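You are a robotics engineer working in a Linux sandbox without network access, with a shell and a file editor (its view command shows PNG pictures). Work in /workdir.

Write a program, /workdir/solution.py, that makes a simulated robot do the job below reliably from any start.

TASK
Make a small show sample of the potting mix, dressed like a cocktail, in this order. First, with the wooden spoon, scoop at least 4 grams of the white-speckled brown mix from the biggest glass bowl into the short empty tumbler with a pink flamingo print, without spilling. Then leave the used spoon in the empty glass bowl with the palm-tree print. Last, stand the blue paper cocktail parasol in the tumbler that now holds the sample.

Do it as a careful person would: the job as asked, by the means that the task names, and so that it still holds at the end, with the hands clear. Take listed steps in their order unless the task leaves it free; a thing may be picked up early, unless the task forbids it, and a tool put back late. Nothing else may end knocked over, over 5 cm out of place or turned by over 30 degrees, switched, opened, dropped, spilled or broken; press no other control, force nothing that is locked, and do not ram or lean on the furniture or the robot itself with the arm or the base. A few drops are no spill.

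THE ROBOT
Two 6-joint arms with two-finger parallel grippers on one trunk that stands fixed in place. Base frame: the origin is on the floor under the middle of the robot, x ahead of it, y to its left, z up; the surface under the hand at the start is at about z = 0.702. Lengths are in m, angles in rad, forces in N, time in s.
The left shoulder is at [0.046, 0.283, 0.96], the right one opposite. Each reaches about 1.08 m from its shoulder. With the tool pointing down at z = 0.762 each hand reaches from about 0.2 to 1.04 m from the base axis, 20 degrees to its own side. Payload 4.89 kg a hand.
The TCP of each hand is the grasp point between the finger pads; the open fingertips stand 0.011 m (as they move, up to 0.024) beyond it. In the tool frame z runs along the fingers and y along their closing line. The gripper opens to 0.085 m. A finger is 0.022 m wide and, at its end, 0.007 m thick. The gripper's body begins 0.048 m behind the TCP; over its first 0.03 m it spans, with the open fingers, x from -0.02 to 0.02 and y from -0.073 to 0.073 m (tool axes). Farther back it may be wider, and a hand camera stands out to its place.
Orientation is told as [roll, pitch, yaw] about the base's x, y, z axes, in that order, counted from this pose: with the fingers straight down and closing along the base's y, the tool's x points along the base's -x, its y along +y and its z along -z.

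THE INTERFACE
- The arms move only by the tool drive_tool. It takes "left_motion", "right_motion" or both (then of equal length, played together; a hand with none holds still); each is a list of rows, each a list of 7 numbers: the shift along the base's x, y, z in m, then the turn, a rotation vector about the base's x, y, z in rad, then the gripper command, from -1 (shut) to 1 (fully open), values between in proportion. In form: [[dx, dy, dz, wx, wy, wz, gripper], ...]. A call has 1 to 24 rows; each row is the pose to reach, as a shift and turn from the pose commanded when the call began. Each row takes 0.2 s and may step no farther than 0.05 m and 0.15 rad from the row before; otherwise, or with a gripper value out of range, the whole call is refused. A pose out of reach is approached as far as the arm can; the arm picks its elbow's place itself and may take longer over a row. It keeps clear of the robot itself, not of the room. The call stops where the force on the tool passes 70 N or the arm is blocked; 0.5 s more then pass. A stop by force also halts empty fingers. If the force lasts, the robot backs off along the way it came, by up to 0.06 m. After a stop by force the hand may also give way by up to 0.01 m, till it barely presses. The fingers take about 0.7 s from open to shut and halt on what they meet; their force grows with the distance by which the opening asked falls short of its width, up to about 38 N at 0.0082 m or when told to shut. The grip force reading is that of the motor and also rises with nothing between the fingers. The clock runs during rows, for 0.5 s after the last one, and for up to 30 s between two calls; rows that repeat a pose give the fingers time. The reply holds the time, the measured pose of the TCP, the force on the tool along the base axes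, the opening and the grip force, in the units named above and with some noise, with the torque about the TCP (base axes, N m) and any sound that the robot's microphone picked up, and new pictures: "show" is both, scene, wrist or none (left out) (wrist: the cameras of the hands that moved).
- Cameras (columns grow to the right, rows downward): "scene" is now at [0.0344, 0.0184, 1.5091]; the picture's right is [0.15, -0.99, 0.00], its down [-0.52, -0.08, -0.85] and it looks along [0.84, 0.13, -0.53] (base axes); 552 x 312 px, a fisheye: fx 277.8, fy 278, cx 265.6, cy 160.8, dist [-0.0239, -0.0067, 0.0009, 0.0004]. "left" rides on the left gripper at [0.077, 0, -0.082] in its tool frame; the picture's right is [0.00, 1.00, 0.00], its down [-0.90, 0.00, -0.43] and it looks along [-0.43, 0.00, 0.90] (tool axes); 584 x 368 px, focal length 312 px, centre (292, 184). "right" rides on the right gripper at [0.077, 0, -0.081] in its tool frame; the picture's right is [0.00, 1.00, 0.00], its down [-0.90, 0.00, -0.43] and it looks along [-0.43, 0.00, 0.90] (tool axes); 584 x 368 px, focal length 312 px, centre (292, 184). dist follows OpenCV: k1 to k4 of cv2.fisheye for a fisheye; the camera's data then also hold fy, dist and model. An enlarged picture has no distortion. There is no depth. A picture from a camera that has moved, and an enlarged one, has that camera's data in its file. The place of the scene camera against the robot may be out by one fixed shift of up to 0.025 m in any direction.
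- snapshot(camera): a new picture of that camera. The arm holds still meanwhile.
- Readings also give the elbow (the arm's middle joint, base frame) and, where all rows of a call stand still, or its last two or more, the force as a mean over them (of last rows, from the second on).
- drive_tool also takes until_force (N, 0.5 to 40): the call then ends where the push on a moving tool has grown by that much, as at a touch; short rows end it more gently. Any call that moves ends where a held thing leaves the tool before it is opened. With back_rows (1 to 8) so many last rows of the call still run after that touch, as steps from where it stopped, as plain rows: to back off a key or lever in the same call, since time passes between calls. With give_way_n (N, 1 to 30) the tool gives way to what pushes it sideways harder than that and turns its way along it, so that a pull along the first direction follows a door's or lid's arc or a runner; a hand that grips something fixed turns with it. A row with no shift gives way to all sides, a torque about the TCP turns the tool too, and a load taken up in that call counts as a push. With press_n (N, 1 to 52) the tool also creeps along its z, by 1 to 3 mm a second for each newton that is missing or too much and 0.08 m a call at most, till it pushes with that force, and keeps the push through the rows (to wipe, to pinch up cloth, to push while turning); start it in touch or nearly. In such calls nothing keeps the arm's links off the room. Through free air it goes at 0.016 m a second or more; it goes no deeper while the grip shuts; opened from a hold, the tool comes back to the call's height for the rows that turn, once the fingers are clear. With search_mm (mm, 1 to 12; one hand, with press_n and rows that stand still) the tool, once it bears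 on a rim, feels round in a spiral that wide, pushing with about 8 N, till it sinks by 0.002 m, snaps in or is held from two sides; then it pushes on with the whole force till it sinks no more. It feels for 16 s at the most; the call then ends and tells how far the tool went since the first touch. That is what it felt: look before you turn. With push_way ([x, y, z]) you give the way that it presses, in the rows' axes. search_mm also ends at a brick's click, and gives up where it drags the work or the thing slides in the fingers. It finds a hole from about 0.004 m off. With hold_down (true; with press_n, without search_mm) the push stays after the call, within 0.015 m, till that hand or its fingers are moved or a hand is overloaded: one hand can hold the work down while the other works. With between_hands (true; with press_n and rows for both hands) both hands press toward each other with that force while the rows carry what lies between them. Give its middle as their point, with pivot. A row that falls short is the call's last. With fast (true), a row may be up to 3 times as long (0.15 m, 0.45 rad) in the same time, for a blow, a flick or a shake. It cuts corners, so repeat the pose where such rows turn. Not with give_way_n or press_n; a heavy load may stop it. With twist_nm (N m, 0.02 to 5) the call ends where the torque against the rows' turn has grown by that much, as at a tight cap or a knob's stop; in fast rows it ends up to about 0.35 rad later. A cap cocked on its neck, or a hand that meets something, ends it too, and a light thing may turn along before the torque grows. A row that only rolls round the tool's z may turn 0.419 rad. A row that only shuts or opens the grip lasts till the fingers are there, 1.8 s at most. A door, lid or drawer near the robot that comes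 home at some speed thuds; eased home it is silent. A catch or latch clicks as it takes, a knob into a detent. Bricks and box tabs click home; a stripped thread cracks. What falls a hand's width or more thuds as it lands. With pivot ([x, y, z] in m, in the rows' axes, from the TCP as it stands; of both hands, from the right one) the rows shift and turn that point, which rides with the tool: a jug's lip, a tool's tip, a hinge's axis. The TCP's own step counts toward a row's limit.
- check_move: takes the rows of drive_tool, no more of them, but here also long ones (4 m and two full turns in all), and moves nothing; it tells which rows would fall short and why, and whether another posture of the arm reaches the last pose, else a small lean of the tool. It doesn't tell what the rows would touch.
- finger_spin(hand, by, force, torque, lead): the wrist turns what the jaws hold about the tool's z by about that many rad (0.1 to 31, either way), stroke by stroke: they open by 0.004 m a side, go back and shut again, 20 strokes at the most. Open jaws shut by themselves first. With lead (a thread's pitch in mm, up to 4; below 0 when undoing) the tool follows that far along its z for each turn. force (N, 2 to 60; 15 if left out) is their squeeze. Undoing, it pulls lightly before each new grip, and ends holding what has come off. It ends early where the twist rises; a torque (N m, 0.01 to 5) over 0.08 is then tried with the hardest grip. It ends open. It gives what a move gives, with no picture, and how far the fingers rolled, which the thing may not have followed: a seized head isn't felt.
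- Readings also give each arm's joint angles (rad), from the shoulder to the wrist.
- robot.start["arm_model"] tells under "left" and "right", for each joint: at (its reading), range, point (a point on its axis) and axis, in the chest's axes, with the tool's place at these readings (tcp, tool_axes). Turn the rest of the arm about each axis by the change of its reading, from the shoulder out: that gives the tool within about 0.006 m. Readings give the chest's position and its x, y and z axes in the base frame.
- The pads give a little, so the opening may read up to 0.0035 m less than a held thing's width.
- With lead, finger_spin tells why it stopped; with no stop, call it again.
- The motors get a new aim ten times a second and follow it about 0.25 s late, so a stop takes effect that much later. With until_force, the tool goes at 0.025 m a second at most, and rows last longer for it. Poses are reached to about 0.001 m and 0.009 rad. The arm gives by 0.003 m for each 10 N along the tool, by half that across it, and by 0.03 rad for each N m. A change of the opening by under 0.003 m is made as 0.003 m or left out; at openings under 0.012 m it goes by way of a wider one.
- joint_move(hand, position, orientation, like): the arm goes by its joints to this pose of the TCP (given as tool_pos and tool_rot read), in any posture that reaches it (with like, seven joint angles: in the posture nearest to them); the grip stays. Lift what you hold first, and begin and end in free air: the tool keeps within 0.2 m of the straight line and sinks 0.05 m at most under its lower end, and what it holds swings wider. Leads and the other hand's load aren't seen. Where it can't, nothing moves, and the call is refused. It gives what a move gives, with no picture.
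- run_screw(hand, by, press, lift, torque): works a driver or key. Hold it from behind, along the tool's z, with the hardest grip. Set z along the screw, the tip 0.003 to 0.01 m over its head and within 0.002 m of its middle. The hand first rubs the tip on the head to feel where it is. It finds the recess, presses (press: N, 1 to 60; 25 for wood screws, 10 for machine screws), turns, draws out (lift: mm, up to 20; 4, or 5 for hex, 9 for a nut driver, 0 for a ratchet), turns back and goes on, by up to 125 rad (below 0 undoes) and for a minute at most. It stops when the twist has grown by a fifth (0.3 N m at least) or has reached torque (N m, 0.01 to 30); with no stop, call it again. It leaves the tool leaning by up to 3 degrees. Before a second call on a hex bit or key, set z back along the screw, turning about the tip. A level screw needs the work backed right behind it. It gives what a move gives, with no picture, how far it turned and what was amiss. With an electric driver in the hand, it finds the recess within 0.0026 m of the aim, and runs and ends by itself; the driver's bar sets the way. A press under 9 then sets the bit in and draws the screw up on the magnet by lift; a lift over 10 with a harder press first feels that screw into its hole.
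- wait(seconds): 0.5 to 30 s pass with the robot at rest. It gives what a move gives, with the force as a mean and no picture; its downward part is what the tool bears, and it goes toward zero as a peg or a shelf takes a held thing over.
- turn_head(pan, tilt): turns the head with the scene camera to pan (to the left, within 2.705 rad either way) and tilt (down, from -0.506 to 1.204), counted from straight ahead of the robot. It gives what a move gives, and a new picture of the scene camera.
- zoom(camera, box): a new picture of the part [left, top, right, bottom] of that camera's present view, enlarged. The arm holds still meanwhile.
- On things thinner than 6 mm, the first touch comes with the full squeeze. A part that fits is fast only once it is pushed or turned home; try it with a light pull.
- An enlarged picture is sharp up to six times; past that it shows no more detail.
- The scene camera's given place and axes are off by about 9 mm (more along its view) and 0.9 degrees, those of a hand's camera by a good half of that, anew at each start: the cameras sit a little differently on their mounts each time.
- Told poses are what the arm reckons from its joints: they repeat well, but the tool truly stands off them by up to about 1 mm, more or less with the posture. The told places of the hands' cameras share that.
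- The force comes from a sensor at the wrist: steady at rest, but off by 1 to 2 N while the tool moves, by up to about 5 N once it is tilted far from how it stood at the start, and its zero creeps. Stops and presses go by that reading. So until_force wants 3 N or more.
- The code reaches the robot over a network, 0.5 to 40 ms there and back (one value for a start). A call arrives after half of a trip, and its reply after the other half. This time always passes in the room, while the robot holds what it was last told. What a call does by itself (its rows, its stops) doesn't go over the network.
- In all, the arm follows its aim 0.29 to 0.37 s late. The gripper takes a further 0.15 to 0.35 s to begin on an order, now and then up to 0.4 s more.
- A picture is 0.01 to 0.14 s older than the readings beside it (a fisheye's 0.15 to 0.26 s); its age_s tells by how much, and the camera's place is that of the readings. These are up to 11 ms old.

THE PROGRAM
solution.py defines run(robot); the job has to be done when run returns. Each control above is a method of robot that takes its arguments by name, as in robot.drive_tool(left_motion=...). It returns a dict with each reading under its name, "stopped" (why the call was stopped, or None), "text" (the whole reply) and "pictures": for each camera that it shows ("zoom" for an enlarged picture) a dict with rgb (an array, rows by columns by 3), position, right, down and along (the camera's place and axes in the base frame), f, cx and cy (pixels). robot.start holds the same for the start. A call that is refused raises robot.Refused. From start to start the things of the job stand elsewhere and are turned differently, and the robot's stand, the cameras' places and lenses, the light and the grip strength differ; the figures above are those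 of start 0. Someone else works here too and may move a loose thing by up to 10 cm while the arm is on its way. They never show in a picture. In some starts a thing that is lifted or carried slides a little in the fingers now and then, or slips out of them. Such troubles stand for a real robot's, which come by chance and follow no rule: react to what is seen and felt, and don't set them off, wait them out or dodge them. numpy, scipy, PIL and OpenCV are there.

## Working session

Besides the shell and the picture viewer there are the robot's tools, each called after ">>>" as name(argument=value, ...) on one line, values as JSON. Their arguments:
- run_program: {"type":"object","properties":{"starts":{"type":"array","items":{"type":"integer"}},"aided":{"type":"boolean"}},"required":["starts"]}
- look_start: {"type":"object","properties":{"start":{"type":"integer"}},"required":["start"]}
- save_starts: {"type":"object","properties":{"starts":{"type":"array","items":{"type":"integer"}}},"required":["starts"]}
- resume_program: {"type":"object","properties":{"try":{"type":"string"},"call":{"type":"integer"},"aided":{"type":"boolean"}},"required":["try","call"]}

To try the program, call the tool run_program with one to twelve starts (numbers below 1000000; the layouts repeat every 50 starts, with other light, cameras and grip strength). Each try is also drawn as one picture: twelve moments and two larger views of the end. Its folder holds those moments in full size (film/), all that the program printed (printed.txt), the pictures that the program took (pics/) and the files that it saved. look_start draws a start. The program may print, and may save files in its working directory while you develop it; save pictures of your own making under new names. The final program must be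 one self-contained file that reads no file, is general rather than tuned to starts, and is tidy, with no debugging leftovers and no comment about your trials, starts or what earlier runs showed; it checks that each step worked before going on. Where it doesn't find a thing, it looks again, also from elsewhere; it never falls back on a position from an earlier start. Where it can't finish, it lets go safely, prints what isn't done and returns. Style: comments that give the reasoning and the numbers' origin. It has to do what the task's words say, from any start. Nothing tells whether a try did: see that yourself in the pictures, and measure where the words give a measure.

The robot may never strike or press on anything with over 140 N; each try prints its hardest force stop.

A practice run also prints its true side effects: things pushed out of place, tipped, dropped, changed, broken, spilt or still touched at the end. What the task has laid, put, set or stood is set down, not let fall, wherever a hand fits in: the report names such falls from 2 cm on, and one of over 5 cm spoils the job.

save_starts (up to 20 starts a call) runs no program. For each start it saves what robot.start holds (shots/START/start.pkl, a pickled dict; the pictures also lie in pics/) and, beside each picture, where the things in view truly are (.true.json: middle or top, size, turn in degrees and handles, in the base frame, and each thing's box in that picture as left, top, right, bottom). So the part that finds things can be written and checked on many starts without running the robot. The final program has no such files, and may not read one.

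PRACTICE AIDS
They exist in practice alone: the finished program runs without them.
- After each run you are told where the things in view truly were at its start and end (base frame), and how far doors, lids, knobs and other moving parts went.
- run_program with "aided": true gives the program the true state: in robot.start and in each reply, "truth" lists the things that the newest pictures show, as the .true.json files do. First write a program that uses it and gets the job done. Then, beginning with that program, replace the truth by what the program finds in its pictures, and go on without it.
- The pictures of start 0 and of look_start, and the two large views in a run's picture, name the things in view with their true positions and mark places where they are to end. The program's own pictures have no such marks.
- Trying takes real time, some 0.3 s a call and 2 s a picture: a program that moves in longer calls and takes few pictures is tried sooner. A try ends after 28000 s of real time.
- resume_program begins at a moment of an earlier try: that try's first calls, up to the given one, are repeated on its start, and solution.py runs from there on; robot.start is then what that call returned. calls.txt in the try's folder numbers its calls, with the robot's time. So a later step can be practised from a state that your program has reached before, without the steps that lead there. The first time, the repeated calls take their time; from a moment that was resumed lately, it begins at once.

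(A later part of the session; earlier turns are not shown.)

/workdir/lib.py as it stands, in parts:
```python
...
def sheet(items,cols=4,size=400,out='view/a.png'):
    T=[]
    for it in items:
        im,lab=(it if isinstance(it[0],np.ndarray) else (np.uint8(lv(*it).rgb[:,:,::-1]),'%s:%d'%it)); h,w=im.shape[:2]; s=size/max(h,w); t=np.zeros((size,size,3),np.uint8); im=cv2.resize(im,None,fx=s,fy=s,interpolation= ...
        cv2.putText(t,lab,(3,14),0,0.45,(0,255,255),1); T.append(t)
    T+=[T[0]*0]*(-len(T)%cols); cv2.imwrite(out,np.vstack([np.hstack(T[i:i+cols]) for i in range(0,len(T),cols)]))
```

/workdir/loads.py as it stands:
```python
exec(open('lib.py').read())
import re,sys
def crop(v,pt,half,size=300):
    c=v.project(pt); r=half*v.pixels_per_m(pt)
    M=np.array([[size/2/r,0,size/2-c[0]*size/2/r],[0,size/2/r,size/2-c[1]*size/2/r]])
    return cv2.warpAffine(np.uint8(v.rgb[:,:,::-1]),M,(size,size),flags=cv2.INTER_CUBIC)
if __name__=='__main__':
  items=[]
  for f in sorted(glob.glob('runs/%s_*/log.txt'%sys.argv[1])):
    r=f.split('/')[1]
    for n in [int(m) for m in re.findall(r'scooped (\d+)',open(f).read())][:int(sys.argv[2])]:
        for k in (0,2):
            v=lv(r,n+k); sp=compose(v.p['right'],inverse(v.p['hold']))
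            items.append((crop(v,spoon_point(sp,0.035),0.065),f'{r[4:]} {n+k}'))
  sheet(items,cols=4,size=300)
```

>>> run_program(starts=[0,2,3,5], aided=true)

```text
start 0: the program ran to its end; ended at 545 s after 686 calls; force stops 0; side effects: none; picture: runs/074_start0/film.png
truly, at the start (base frame, m): wooden spoon middle [0.545, -0.165, 0.71], turned 88.0 degrees; big palm-print bowl middle [0.9, -0.105, 0.758], turned -90.0 degrees; flamingo tumbler middle [0.387, -0.022, 0.745], turned 75.0 degrees; medium palm-print bowl middle [0.675, -0.175, 0.742], turned -85.0 degrees; paper cocktail parasol middle [0.921, 0.12, 0.83], turned -85.0 degrees; small nursery pot middle [0.595, -0.42, 0.744], turned -90.0 degrees; potted climbing plant middle [0.79, -0.37, 0.815], turned -90.0 degrees; small flamingo bowl middle [0.71, 0.195, 0.738], turned -35.0 degrees; plain glass tumbler middle [0.615, 0.325, 0.745], turned -20.0 degrees; palm-print tumbler middle [0.74, 0.335, 0.745], turned 0.0 degrees; flour scoop middle [0.565, 0.13, 0.723], turned -86.0 degrees; flamingo stirrer middle [0.938, 0.129, 0.808], turned -89.0 degrees; spotted paper straw middle [0.942, 0.115, 0.825], turned -88.0 degrees; small palm-print bowl middle [0.725, 0.025, 0.738], turned -70.0 degrees; potted tradescantia middle [0.909, 0.259, 0.863], turned -90.0 degrees; kitchen scale middle [0.635, -0.625, 0.711], turned -90.0 degrees
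truly, at the end (base frame, m): wooden spoon middle [0.545, -0.165, 0.71], turned 88.0 degrees; big palm-print bowl middle [0.9, -0.105, 0.758], turned -90.0 degrees; flamingo tumbler middle [0.387, -0.022, 0.745], turned 75.0 degrees; medium palm-print bowl middle [0.675, -0.175, 0.742], turned -85.0 degrees; paper cocktail parasol middle [0.364, -0.034, 0.76], turned 91.0 degrees; small nursery pot middle [0.595, -0.42, 0.744], turned -90.0 degrees
truly, parts that move: left table drawer slides from 0 (shut) to 300 (open) mm: 0 at the start, 0 to 0 on the way, 0 at the end
K dropped 0.00 ([0.843, 0.114, 0.72], 70) L78 ok 9 48
K dropped 0.06 ([0.856, 0.102, 0.72], 70) L78 ok 11 49
K dropped 0.75 ([0.48, 0.015, 0.72], 70) S laid miss miss miss miss miss miss miss S laid L78 ok 10 350

start 2: the program ran to its end; ended at 110 s after 325 calls; force stops 0; side effects: parasol was dropped, not set down; picture: runs/074_start2/film.png
truly, at the start (base frame, m): wooden spoon middle [0.595, -0.165, 0.71], turned 88.0 degrees; big palm-print bowl middle [0.95, -0.106, 0.758], turned -90.0 degrees; flamingo tumbler middle [0.448, 0.01, 0.745], turned -57.0 degrees; medium palm-print bowl middle [0.725, -0.175, 0.742], turned -85.0 degrees; paper cocktail parasol middle [0.971, 0.119, 0.83], turned -85.0 degrees; plain glass tumbler middle [0.665, 0.325, 0.745], turned -20.0 degrees; small flamingo bowl middle [0.76, 0.195, 0.738], turned -35.0 degrees; palm-print tumbler middle [0.79, 0.335, 0.745], turned 0.0 degrees; flour scoop middle [0.615, 0.13, 0.723], turned -86.0 degrees; small nursery pot middle [0.645, -0.42, 0.744], turned -90.0 degrees; potted climbing plant middle [0.84, -0.37, 0.815], turned -90.0 degrees; small palm-print bowl middle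 [0.775, 0.025, 0.738], turned -70.0 degrees; potted tradescantia middle [0.959, 0.258, 0.863], turned -90.0 degrees
truly, at the end (base frame, m): wooden spoon middle [0.595, -0.165, 0.71], turned 88.0 degrees; big palm-print bowl middle [0.95, -0.106, 0.758], turned -90.0 degrees; flamingo tumbler middle [0.448, 0.01, 0.745], turned -57.0 degrees; medium palm-print bowl middle [0.725, -0.175, 0.742], turned -85.0 degrees; paper cocktail parasol middle [0.894, 0.116, 0.72], turned -86.0 degrees; small palm-print bowl middle [0.775, 0.025, 0.738], turned -70.0 degrees; flour scoop middle [0.615, 0.13, 0.723], turned -86.0 degrees; small flamingo bowl middle [0.76, 0.195, 0.738], turned -35.0 degrees; flamingo stirrer middle [0.986, 0.128, 0.808], turned -89.0 degrees; spotted paper straw middle [0.991, 0.114, 0.825], turned -84.0 degrees; tall flamingo glass middle [0.979, 0.12, 0.782], turned -90.0 degrees; plain glass tumbler middle [0.665, 0.325, 0.745], turned -20.0 degrees
truly, parts that move: pull-out reading board slides from 0 (shut) to 150 (open) mm: 150 at the start, 150 to 150 on the way, 150 at the end; left table drawer slides from 0 (shut) to 300 (open) mm: 0 at the start, 0 to 0 on the way, 0 at the end
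K dropped 0.00 ([0.894, 0.116, 0.72], 70) miss miss miss miss miss miss miss miss miss miss miss miss miss miss n.py", line 923, in tries
    raise GiveUp(trouble)
<run_path>.GiveUp: the parasol doesn't come to stand in the tumbler

start 3: the program ran to its end; ended at 261 s after 501 calls; force stops 0; side effects: none; picture: runs/074_start3/film.png
truly, at the start (base frame, m): wooden spoon middle [0.421, -0.089, 0.71], turned 93.0 degrees; big palm-print bowl middle [0.85, -0.106, 0.758], turned -90.0 degrees; flamingo tumbler middle [0.283, -0.039, 0.745], turned -2.0 degrees; medium palm-print bowl middle [0.625, -0.175, 0.742], turned -85.0 degrees; paper cocktail parasol middle [0.871, 0.119, 0.83], turned -85.0 degrees; small flamingo bowl middle [0.66, 0.195, 0.738], turned -35.0 degrees; palm-print tumbler middle [0.69, 0.335, 0.745], turned 0.0 degrees; plain glass tumbler middle [0.565, 0.325, 0.745], turned -20.0 degrees; flamingo stirrer middle [0.888, 0.129, 0.808], turned -89.0 degrees; potted tradescantia middle [0.859, 0.259, 0.863], turned -90.0 degrees; spotted paper straw middle [0.892, 0.115, 0.825], turned -88.0 degrees; flour scoop middle [0.515, 0.13, 0.723], turned -86.0 degrees; small palm-print bowl middle [0.675, 0.025, 0.738], turned -70.0 degrees; tall flamingo glass middle [0.879, 0.12, 0.782], turned -90.0 degrees; small nursery pot middle [0.545, -0.42, 0.744], turned -90.0 degrees; potted climbing plant middle [0.74, -0.37, 0.815], turned -90.0 degrees
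truly, at the end (base frame, m): wooden spoon middle [0.421, -0.089, 0.71], turned 93.0 degrees; big palm-print bowl middle [0.85, -0.106, 0.758], turned -90.0 degrees; flamingo tumbler middle [0.283, -0.039, 0.745], turned -2.0 degrees; medium palm-print bowl middle [0.625, -0.175, 0.742], turned -85.0 degrees; paper cocktail parasol middle [0.795, 0.113, 0.72], turned -89.0 degrees; small palm-print bowl middle [0.675, 0.025, 0.738], turned -70.0 degrees; spotted paper straw middle [0.891, 0.113, 0.825], turned -87.0 degrees; flamingo stirrer middle [0.884, 0.13, 0.808], turned -79.0 degrees; small flamingo bowl middle [0.66, 0.195, 0.738], turned -35.0 degrees; flour scoop middle [0.515, 0.13, 0.723], turned -86.0 degrees; tall flamingo glass middle [0.879, 0.12, 0.782], turned -90.0 degrees; small nursery pot middle [0.545, -0.42, 0.744], turned -90.0 degrees; potted tradescantia middle [0.858, 0.26, 0.863], turned -91.0 degrees; plain glass tumbler middle [0.565, 0.325, 0.745], turned -20.0 degrees; palm-print tumbler middle [0.69, 0.335, 0.745], turned 0.0 degrees; potted climbing plant middle [0.74, -0.37, 0.815], turned -90.0 degrees
truly, parts that move: pull-out reading board slides from 0 (shut) to 150 (open) mm: 150 at the start, 150 to 150 on the way, 150 at the end; left table drawer slides from 0 (shut) to 300 (open) mm: 0 at the start, 0 to 0 on the way, 0 at the end
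K dropped 0.00 ([0.795, 0.113, 0.72], 70) miss miss miss miss miss miss miss miss miss miss miss miss miss miss n.py", line 923, in tries
    raise GiveUp(trouble)
<run_path>.GiveUp: the parasol doesn't come to stand in the tumbler

start 5: the program ran to its end; ended at 127 s after 269 calls; force stops 0; side effects: none; picture: runs/074_start5/film.png
truly, at the start (base frame, m): wooden spoon middle [0.545, -0.115, 0.71], turned 88.0 degrees; big palm-print bowl middle [0.9, -0.056, 0.758], turned -90.0 degrees; flamingo tumbler middle [0.413, -0.037, 0.745], turned -17.0 degrees; medium palm-print bowl middle [0.675, -0.125, 0.742], turned -85.0 degrees; paper cocktail parasol middle [0.921, 0.169, 0.83], turned -85.0 degrees; potted climbing plant middle [0.79, -0.32, 0.815], turned -90.0 degrees; small nursery pot middle [0.595, -0.37, 0.744], turned -90.0 degrees; plain glass tumbler middle [0.615, 0.375, 0.745], turned -20.0 degrees; small flamingo bowl middle [0.71, 0.245, 0.738], turned -35.0 degrees; flour scoop middle [0.565, 0.18, 0.723], turned -86.0 degrees; palm-print tumbler middle [0.74, 0.385, 0.745], turned 0.0 degrees; kitchen scale middle [0.635, -0.575, 0.711], turned -90.0 degrees; small palm-print bowl middle [0.725, 0.075, 0.738], turned -70.0 degrees; flamingo stirrer middle [0.938, 0.179, 0.808], turned -89.0 degrees; potted tradescantia middle [0.909, 0.308, 0.863], turned -90.0 degrees; flamingo tumbler middle [0.979, -0.21, 0.745], turned -90.0 degrees
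truly, at the end (base frame, m): wooden spoon middle [0.545, -0.115, 0.71], turned 88.0 degrees; big palm-print bowl middle [0.9, -0.056, 0.758], turned -90.0 degrees; flamingo tumbler middle [0.413, -0.037, 0.745], turned -17.0 degrees; medium palm-print bowl middle [0.675, -0.125, 0.742], turned -85.0 degrees; paper cocktail parasol middle [0.399, -0.037, 0.756], turned -1.0 degrees; small nursery pot middle [0.595, -0.37, 0.744], turned -90.0 degrees; left table drawer middle [0.455, 0.057, 0.597], slid to 0.0 (shut 0.0, open 0.3); potted climbing plant middle [0.79, -0.32, 0.815], turned -90.0 degrees
truly, parts that move: pull-out reading board slides from 0 (shut) to 150 (open) mm: 150 at the start, 150 to 150 on the way, 150 at the end; left table drawer slides from 0 (shut) to 300 (open) mm: 0 at the start, 0 to 0 on the way, 0 at the end
K dropped 0.00 ([0.844, 0.167, 0.72], 70) L78 miss miss miss miss miss miss miss miss miss miss miss miss miss n.py", line 923, in tries
    raise GiveUp(trouble)
<run_path>.GiveUp: the parasol doesn't come to stand in the tumbler
```

```bash
cd /workdir && for s in 0 2 3 5; do echo == $s; sed 's/  */ /g' runs/074_start$s/log.txt | grep -v "track\|canopy [0-9]* [13] \|stirrer\|straw\|mount\|head" | grep -v "canopy.* 1[0-9][0-9]\.[0-9] " | cut -c1-120 | awk '!/canopy/ || $4!=p {print} {p=$4}' > /tmp/l$s; done; sed -n '/DROPPED 0.7/,$p' /tmp/l0 | head -24; echo; head -12 /tmp/l2; echo; head -24 /tmp/l3; echo; head -20 /tmp/l5
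```

```text
== 0
== 2
== 3
== 5
194.4 DROPPED 0.7464508821168601 ([0.48, 0.015, 0.72], 70)
200.1 canopy 70 2 [452 16 728] 69.8 70 miss 0.1 [-2 2 3]
200.1 easiest 7 (np.int64(-43), np.float64(70.0), array([0.9, 0.2, 0.3]))
207.2 canopy 73 2 [452 16 731] 69.8 70 miss 0.1 [1 1 2]
212.2 canopy 75 4 [452 15 731] 69.8 70 miss 0.2 [0 1 2]
214.1 stop: stopped in row 2 (left hand): the force stand_parasol>take_parasol
218.6 parasol taken True 0.0035 [0 0 2]
218.6 easiest 1 None
218.6 parasol set -150.0 False
218.6 easiest 1 (np.int64(-43), np.float64(70.0), array([90., -5., 0.]))
231.8 * MOVED paper cocktail parasol [ 0 3 -7] tilt 70 stand_parasol>lay_parasol
243.2 canopy 80 2 [422 182 729] 69.8 70 miss 0.1 [-1 1 2]
243.2 easiest 7 (np.int64(-51), np.float64(-70.0), array([-90. , -0.2, -1.1]))
251.5 parasol taken False 0.0199 
260.7 canopy 84 2 [422 182 729] 69.8 70 miss 0.2 [-1 -2 2]
260.7 easiest 7 (np.int64(34), np.float64(50.0), array([ 90.3, -19.8, 0.1]))
270.4 canopy 87 2 [420 182 731] 68.9 70 miss 0.2 [0 0 1]
275.5 canopy 89 4 [421 183 731] 68.6 70 miss 0.2 [-1 0 2]
282.4 parasol taken False 0.0199 
292.3 canopy 92 2 [422 185 729] 69.6 70 miss 0.2 [-2 2 1]
292.3 easiest 7 (np.int64(34), np.float64(50.0), array([ 89.7, -19.6, 1. ]))
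301.8 canopy 95 2 [420 185 732] 69.9 70 miss 0.1 [ 0 -1 -1]
306.9 canopy 97 4 [420 186 731] 69.0 70 miss 0.2 [0 0 1]
310.4 * MOVED paper cocktail parasol [-7 5 1] tilt 69 stand_parasol>take_parasol

 18.1 canopy 6 2 [955 116 857] 32.5 28 miss 0.3 [ 1 -1 1]
 18.1 easiest 1 (np.int64(35), np.float64(0.0), array([ -0. , -32.3, 3.6]))
 21.8 canopy 9 2 [954 117 859] 27.3 28 miss 0.2 [-2 -1 -2]
 31.7 parasol taken True 0.0031 [-2 0 -2]
 33.6 * MOVED paper cocktail parasol [ -1 6 -156] tilt 70 
 33.6 text: heard: thud 
 41.0 DROPPED 0 ([0.894, 0.116, 0.72], 70)
 46.6 canopy 16 2 [864 117 729] 69.0 70 miss 0.2 [-2 -1 1]
 46.6 easiest 7 (np.int64(25), np.float64(78.0), array([-2.5, 9. , -0.9]))
 46.6 parasol taken False 0.085 
 50.2 canopy 19 2 [863 117 730] 69.0 70 miss 0.2 [-2 -1 0]
 50.2 easiest 7 (np.int64(25), np.float64(78.0), array([-2.6, 9. , -1. ]))

 18.0 canopy 6 2 [858 114 857] 31.7 28 miss 0.4 [-2 -2 2]
 18.0 easiest 1 (np.int64(35), np.float64(0.0), array([ -4.1, -30.8, 8.1]))
 21.8 canopy 9 2 [855 116 859] 28.1 28 miss 0.2 [-1 1 -1]
 31.9 parasol taken True 0.0037 [0 4 0]
 33.7 * MOVED paper cocktail parasol [ -1 6 -158] tilt 70 
 33.7 text: heard: thud 
 40.8 DROPPED 0 ([0.795, 0.113, 0.72], 70)
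 46.5 canopy 16 2 [768 113 729] 69.3 70 miss 0.2 [-2 -3 4]
 46.5 easiest 7 (np.int64(25), np.float64(78.0), array([ -3.5, 9.2, -16.6]))
 54.4 stop: stopped in row 2 (left hand): the force stand_parasol>take_parasol>close_in
 55.5 parasol taken False 0.0204 
 59.5 canopy 20 2 [768 113 728] 69.3 70 miss 0.3 [-2 -3 4]
 59.5 easiest 7 (np.int64(-51), np.float64(70.0), array([-6.3, 0.7, -2.4]))
 67.6 canopy 23 2 [766 116 730] 69.7 70 miss 0.2 [-1 -1 2]
 68.9 stop: stopped in row 1 (left hand): the force stand_parasol>take_parasol>close_in
 70.4 parasol taken False 0.02 
 74.6 canopy 25 2 [768 113 728] 69.2 70 miss 0.3 [-2 -3 4]
 74.6 easiest 7 (np.int64(25), np.float64(78.0), array([ -3.1, 9.3, -16.4]))
 82.7 stop: stopped in row 2 (left hand): the force stand_parasol>take_parasol>close_in
 83.8 parasol taken False 0.02 
 88.0 canopy 29 2 [767 113 730] 69.2 70 miss 0.3 [ 3 -2 3]
 88.0 easiest 7 (np.int64(25), np.float64(78.0), array([ -2.9, 9.4, -17.3]))
 95.9 stop: stopped in row 2 (left hand): the force stand_parasol>take_parasol>close_in
 97.0 parasol taken False 0.0204 

 17.4 canopy 6 2 [910 166 856] 34.1 28 miss 0.4 [0 6 4]
 17.4 easiest 1 (np.int64(35), np.float64(0.0), array([ -4.2, -33.3, 7.6]))
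 21.1 canopy 9 2 [906 167 860] 28.5 28 miss 0.2 [ 0 1 -2]
 30.9 parasol taken True 0.0032 [ 0 0 -1]
 32.7 * MOVED paper cocktail parasol [ 0 7 -155] tilt 70 
 32.7 text: heard: thud 
 39.9 DROPPED 0 ([0.844, 0.167, 0.72], 70)
 45.1 canopy 16 2 [818 168 731] 69.4 70 miss 0.2 [ 1 -2 4]
 45.1 easiest 7 (np.int64(25), np.float64(78.0), array([-5.4, 8.6, -2. ]))
 52.5 canopy 19 2 [816 169 731] 69.4 70 miss 0.3 [ 0 -1 2]
 61.1 * MOVED paper cocktail parasol [ 5 -3 1] tilt 70 stand_parasol>take_parasol
 63.6 parasol taken True 0.0032 [-1 2 -3]
 63.6 easiest 1 (np.int64(25), np.float64(78.0), array([ 49.4, 71.6, -11.2]))
 73.4 stop: stopped in row 2 (left hand): the force stand_parasol>set_parasol
 75.4 * MOVED paper cocktail parasol [-5 4 -1] tilt 13 stand_parasol>set_parasol
 76.9 * MOVED paper cocktail parasol [11 9 -4] tilt 27 stand_parasol>set_parasol
 76.9 parasol set -150.0 [ 8 13 -7]
 83.5 canopy 27 2 [386 -39 779] 24.1 27 miss 0.5 [ 1 -2 6]
 83.5 easiest 1 None
 83.5 parasol taken False 0.0848 
```

```bash
cd /workdir && sed 's/  */ /g; s/np.int64//g; s/np.float64//g' runs/074_start0/log.txt | awk '$1>243 && $1<283' | cut -c1-110; sed 's/  */ /g; s/np.int64//g; s/np.float64//g' runs/074_start5/log.txt | awk '$1>52 && $1<64' | cut -c1-110; python3 - <<'E'
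exec(open('loads.py').read().split("if __name__")[0])
sheet([('074_start0',n) for n in (81,82,86,89,90)]+[('074_start5',n) for n in (18,19,20,21,22)],cols=5,size=310)
im=cv2.imread('view/a.png'); cv2.imwrite('view/a.png',np.vstack([im[:200],im[310:510]]))
E
```

```text
243.2 canopy 80 2 [422 182 729] 69.8 70 miss 0.1 [-1 1 2]
243.2 canopy 80 2 [422 182 729] 110.3 70 miss 0.1 [-1 -1 62]
243.2 easiest 7 ((-51), (-70.0), array([-90. , -0.2, -1.1]))
251.5 canopy 82 1 [421 172 711] 69.8 70 miss 0.1 [-1 22 -1]
251.5 parasol taken False 0.0199 
260.7 canopy 84 2 [422 182 729] 69.8 70 miss 0.2 [-1 -2 2]
260.7 canopy 84 2 [422 182 729] 110.3 70 miss 0.1 [-1 2 62]
260.7 easiest 7 ((34), (50.0), array([ 90.3, -19.8, 0.1]))
266.2 canopy 86 1 [420 181 733] 69.8 70 miss 0.1 [ 2 0 -1]
266.2 canopy 86 1 [420 181 733] 69.8 70 miss 0.1 [ 2 0 -1]
270.4 canopy 87 1 [421 181 732] 69.8 70 miss 0.1 [1 0 0]
270.4 canopy 87 2 [420 182 731] 68.9 70 miss 0.2 [0 0 1]
273.2 canopy 88 1 [421 182 731] 68.9 70 miss 0.1 [0 0 1]
273.2 canopy 88 3 [421 183 731] 68.7 70 miss 0.2 [0 0 2]
275.5 canopy 89 1 [421 182 731] 68.7 70 miss 0.2 [-1 0 2]
275.5 canopy 89 4 [421 183 731] 68.6 70 miss 0.2 [-1 0 2]
279.1 canopy 90 1 [421 186 731] 68.6 70 miss 0.1 [-1 -1 2]
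282.4 parasol taken False 0.0199 
 52.5 canopy 19 1 [815 169 732] 69.4 70 miss 0.1 [ 1 -1 1]
 52.5 canopy 19 2 [816 169 731] 69.4 70 miss 0.3 [ 0 -1 2]
 55.3 canopy 20 1 [814 169 731] 69.4 70 miss 0.2 [ 0 -1 1]
 55.3 canopy 20 3 [816 169 730] 69.4 70 miss 0.4 [ 0 -1 2]
 57.6 canopy 21 1 [837 166 704] 69.4 70 miss 4.3 [-18 -1 31]
 61.1 * MOVED paper cocktail parasol [ 5 -3 1] tilt 70 stand_parasol>take_parasol
 61.1 canopy 22 1 [936 72 526] 69.4 70 miss 1.9 [-152 -77 191]
 63.6 parasol taken True 0.0032 [-1 2 -3]
 63.6 easiest 1 ((25), (78.0), array([ 49.4, 71.6, -11.2]))
```

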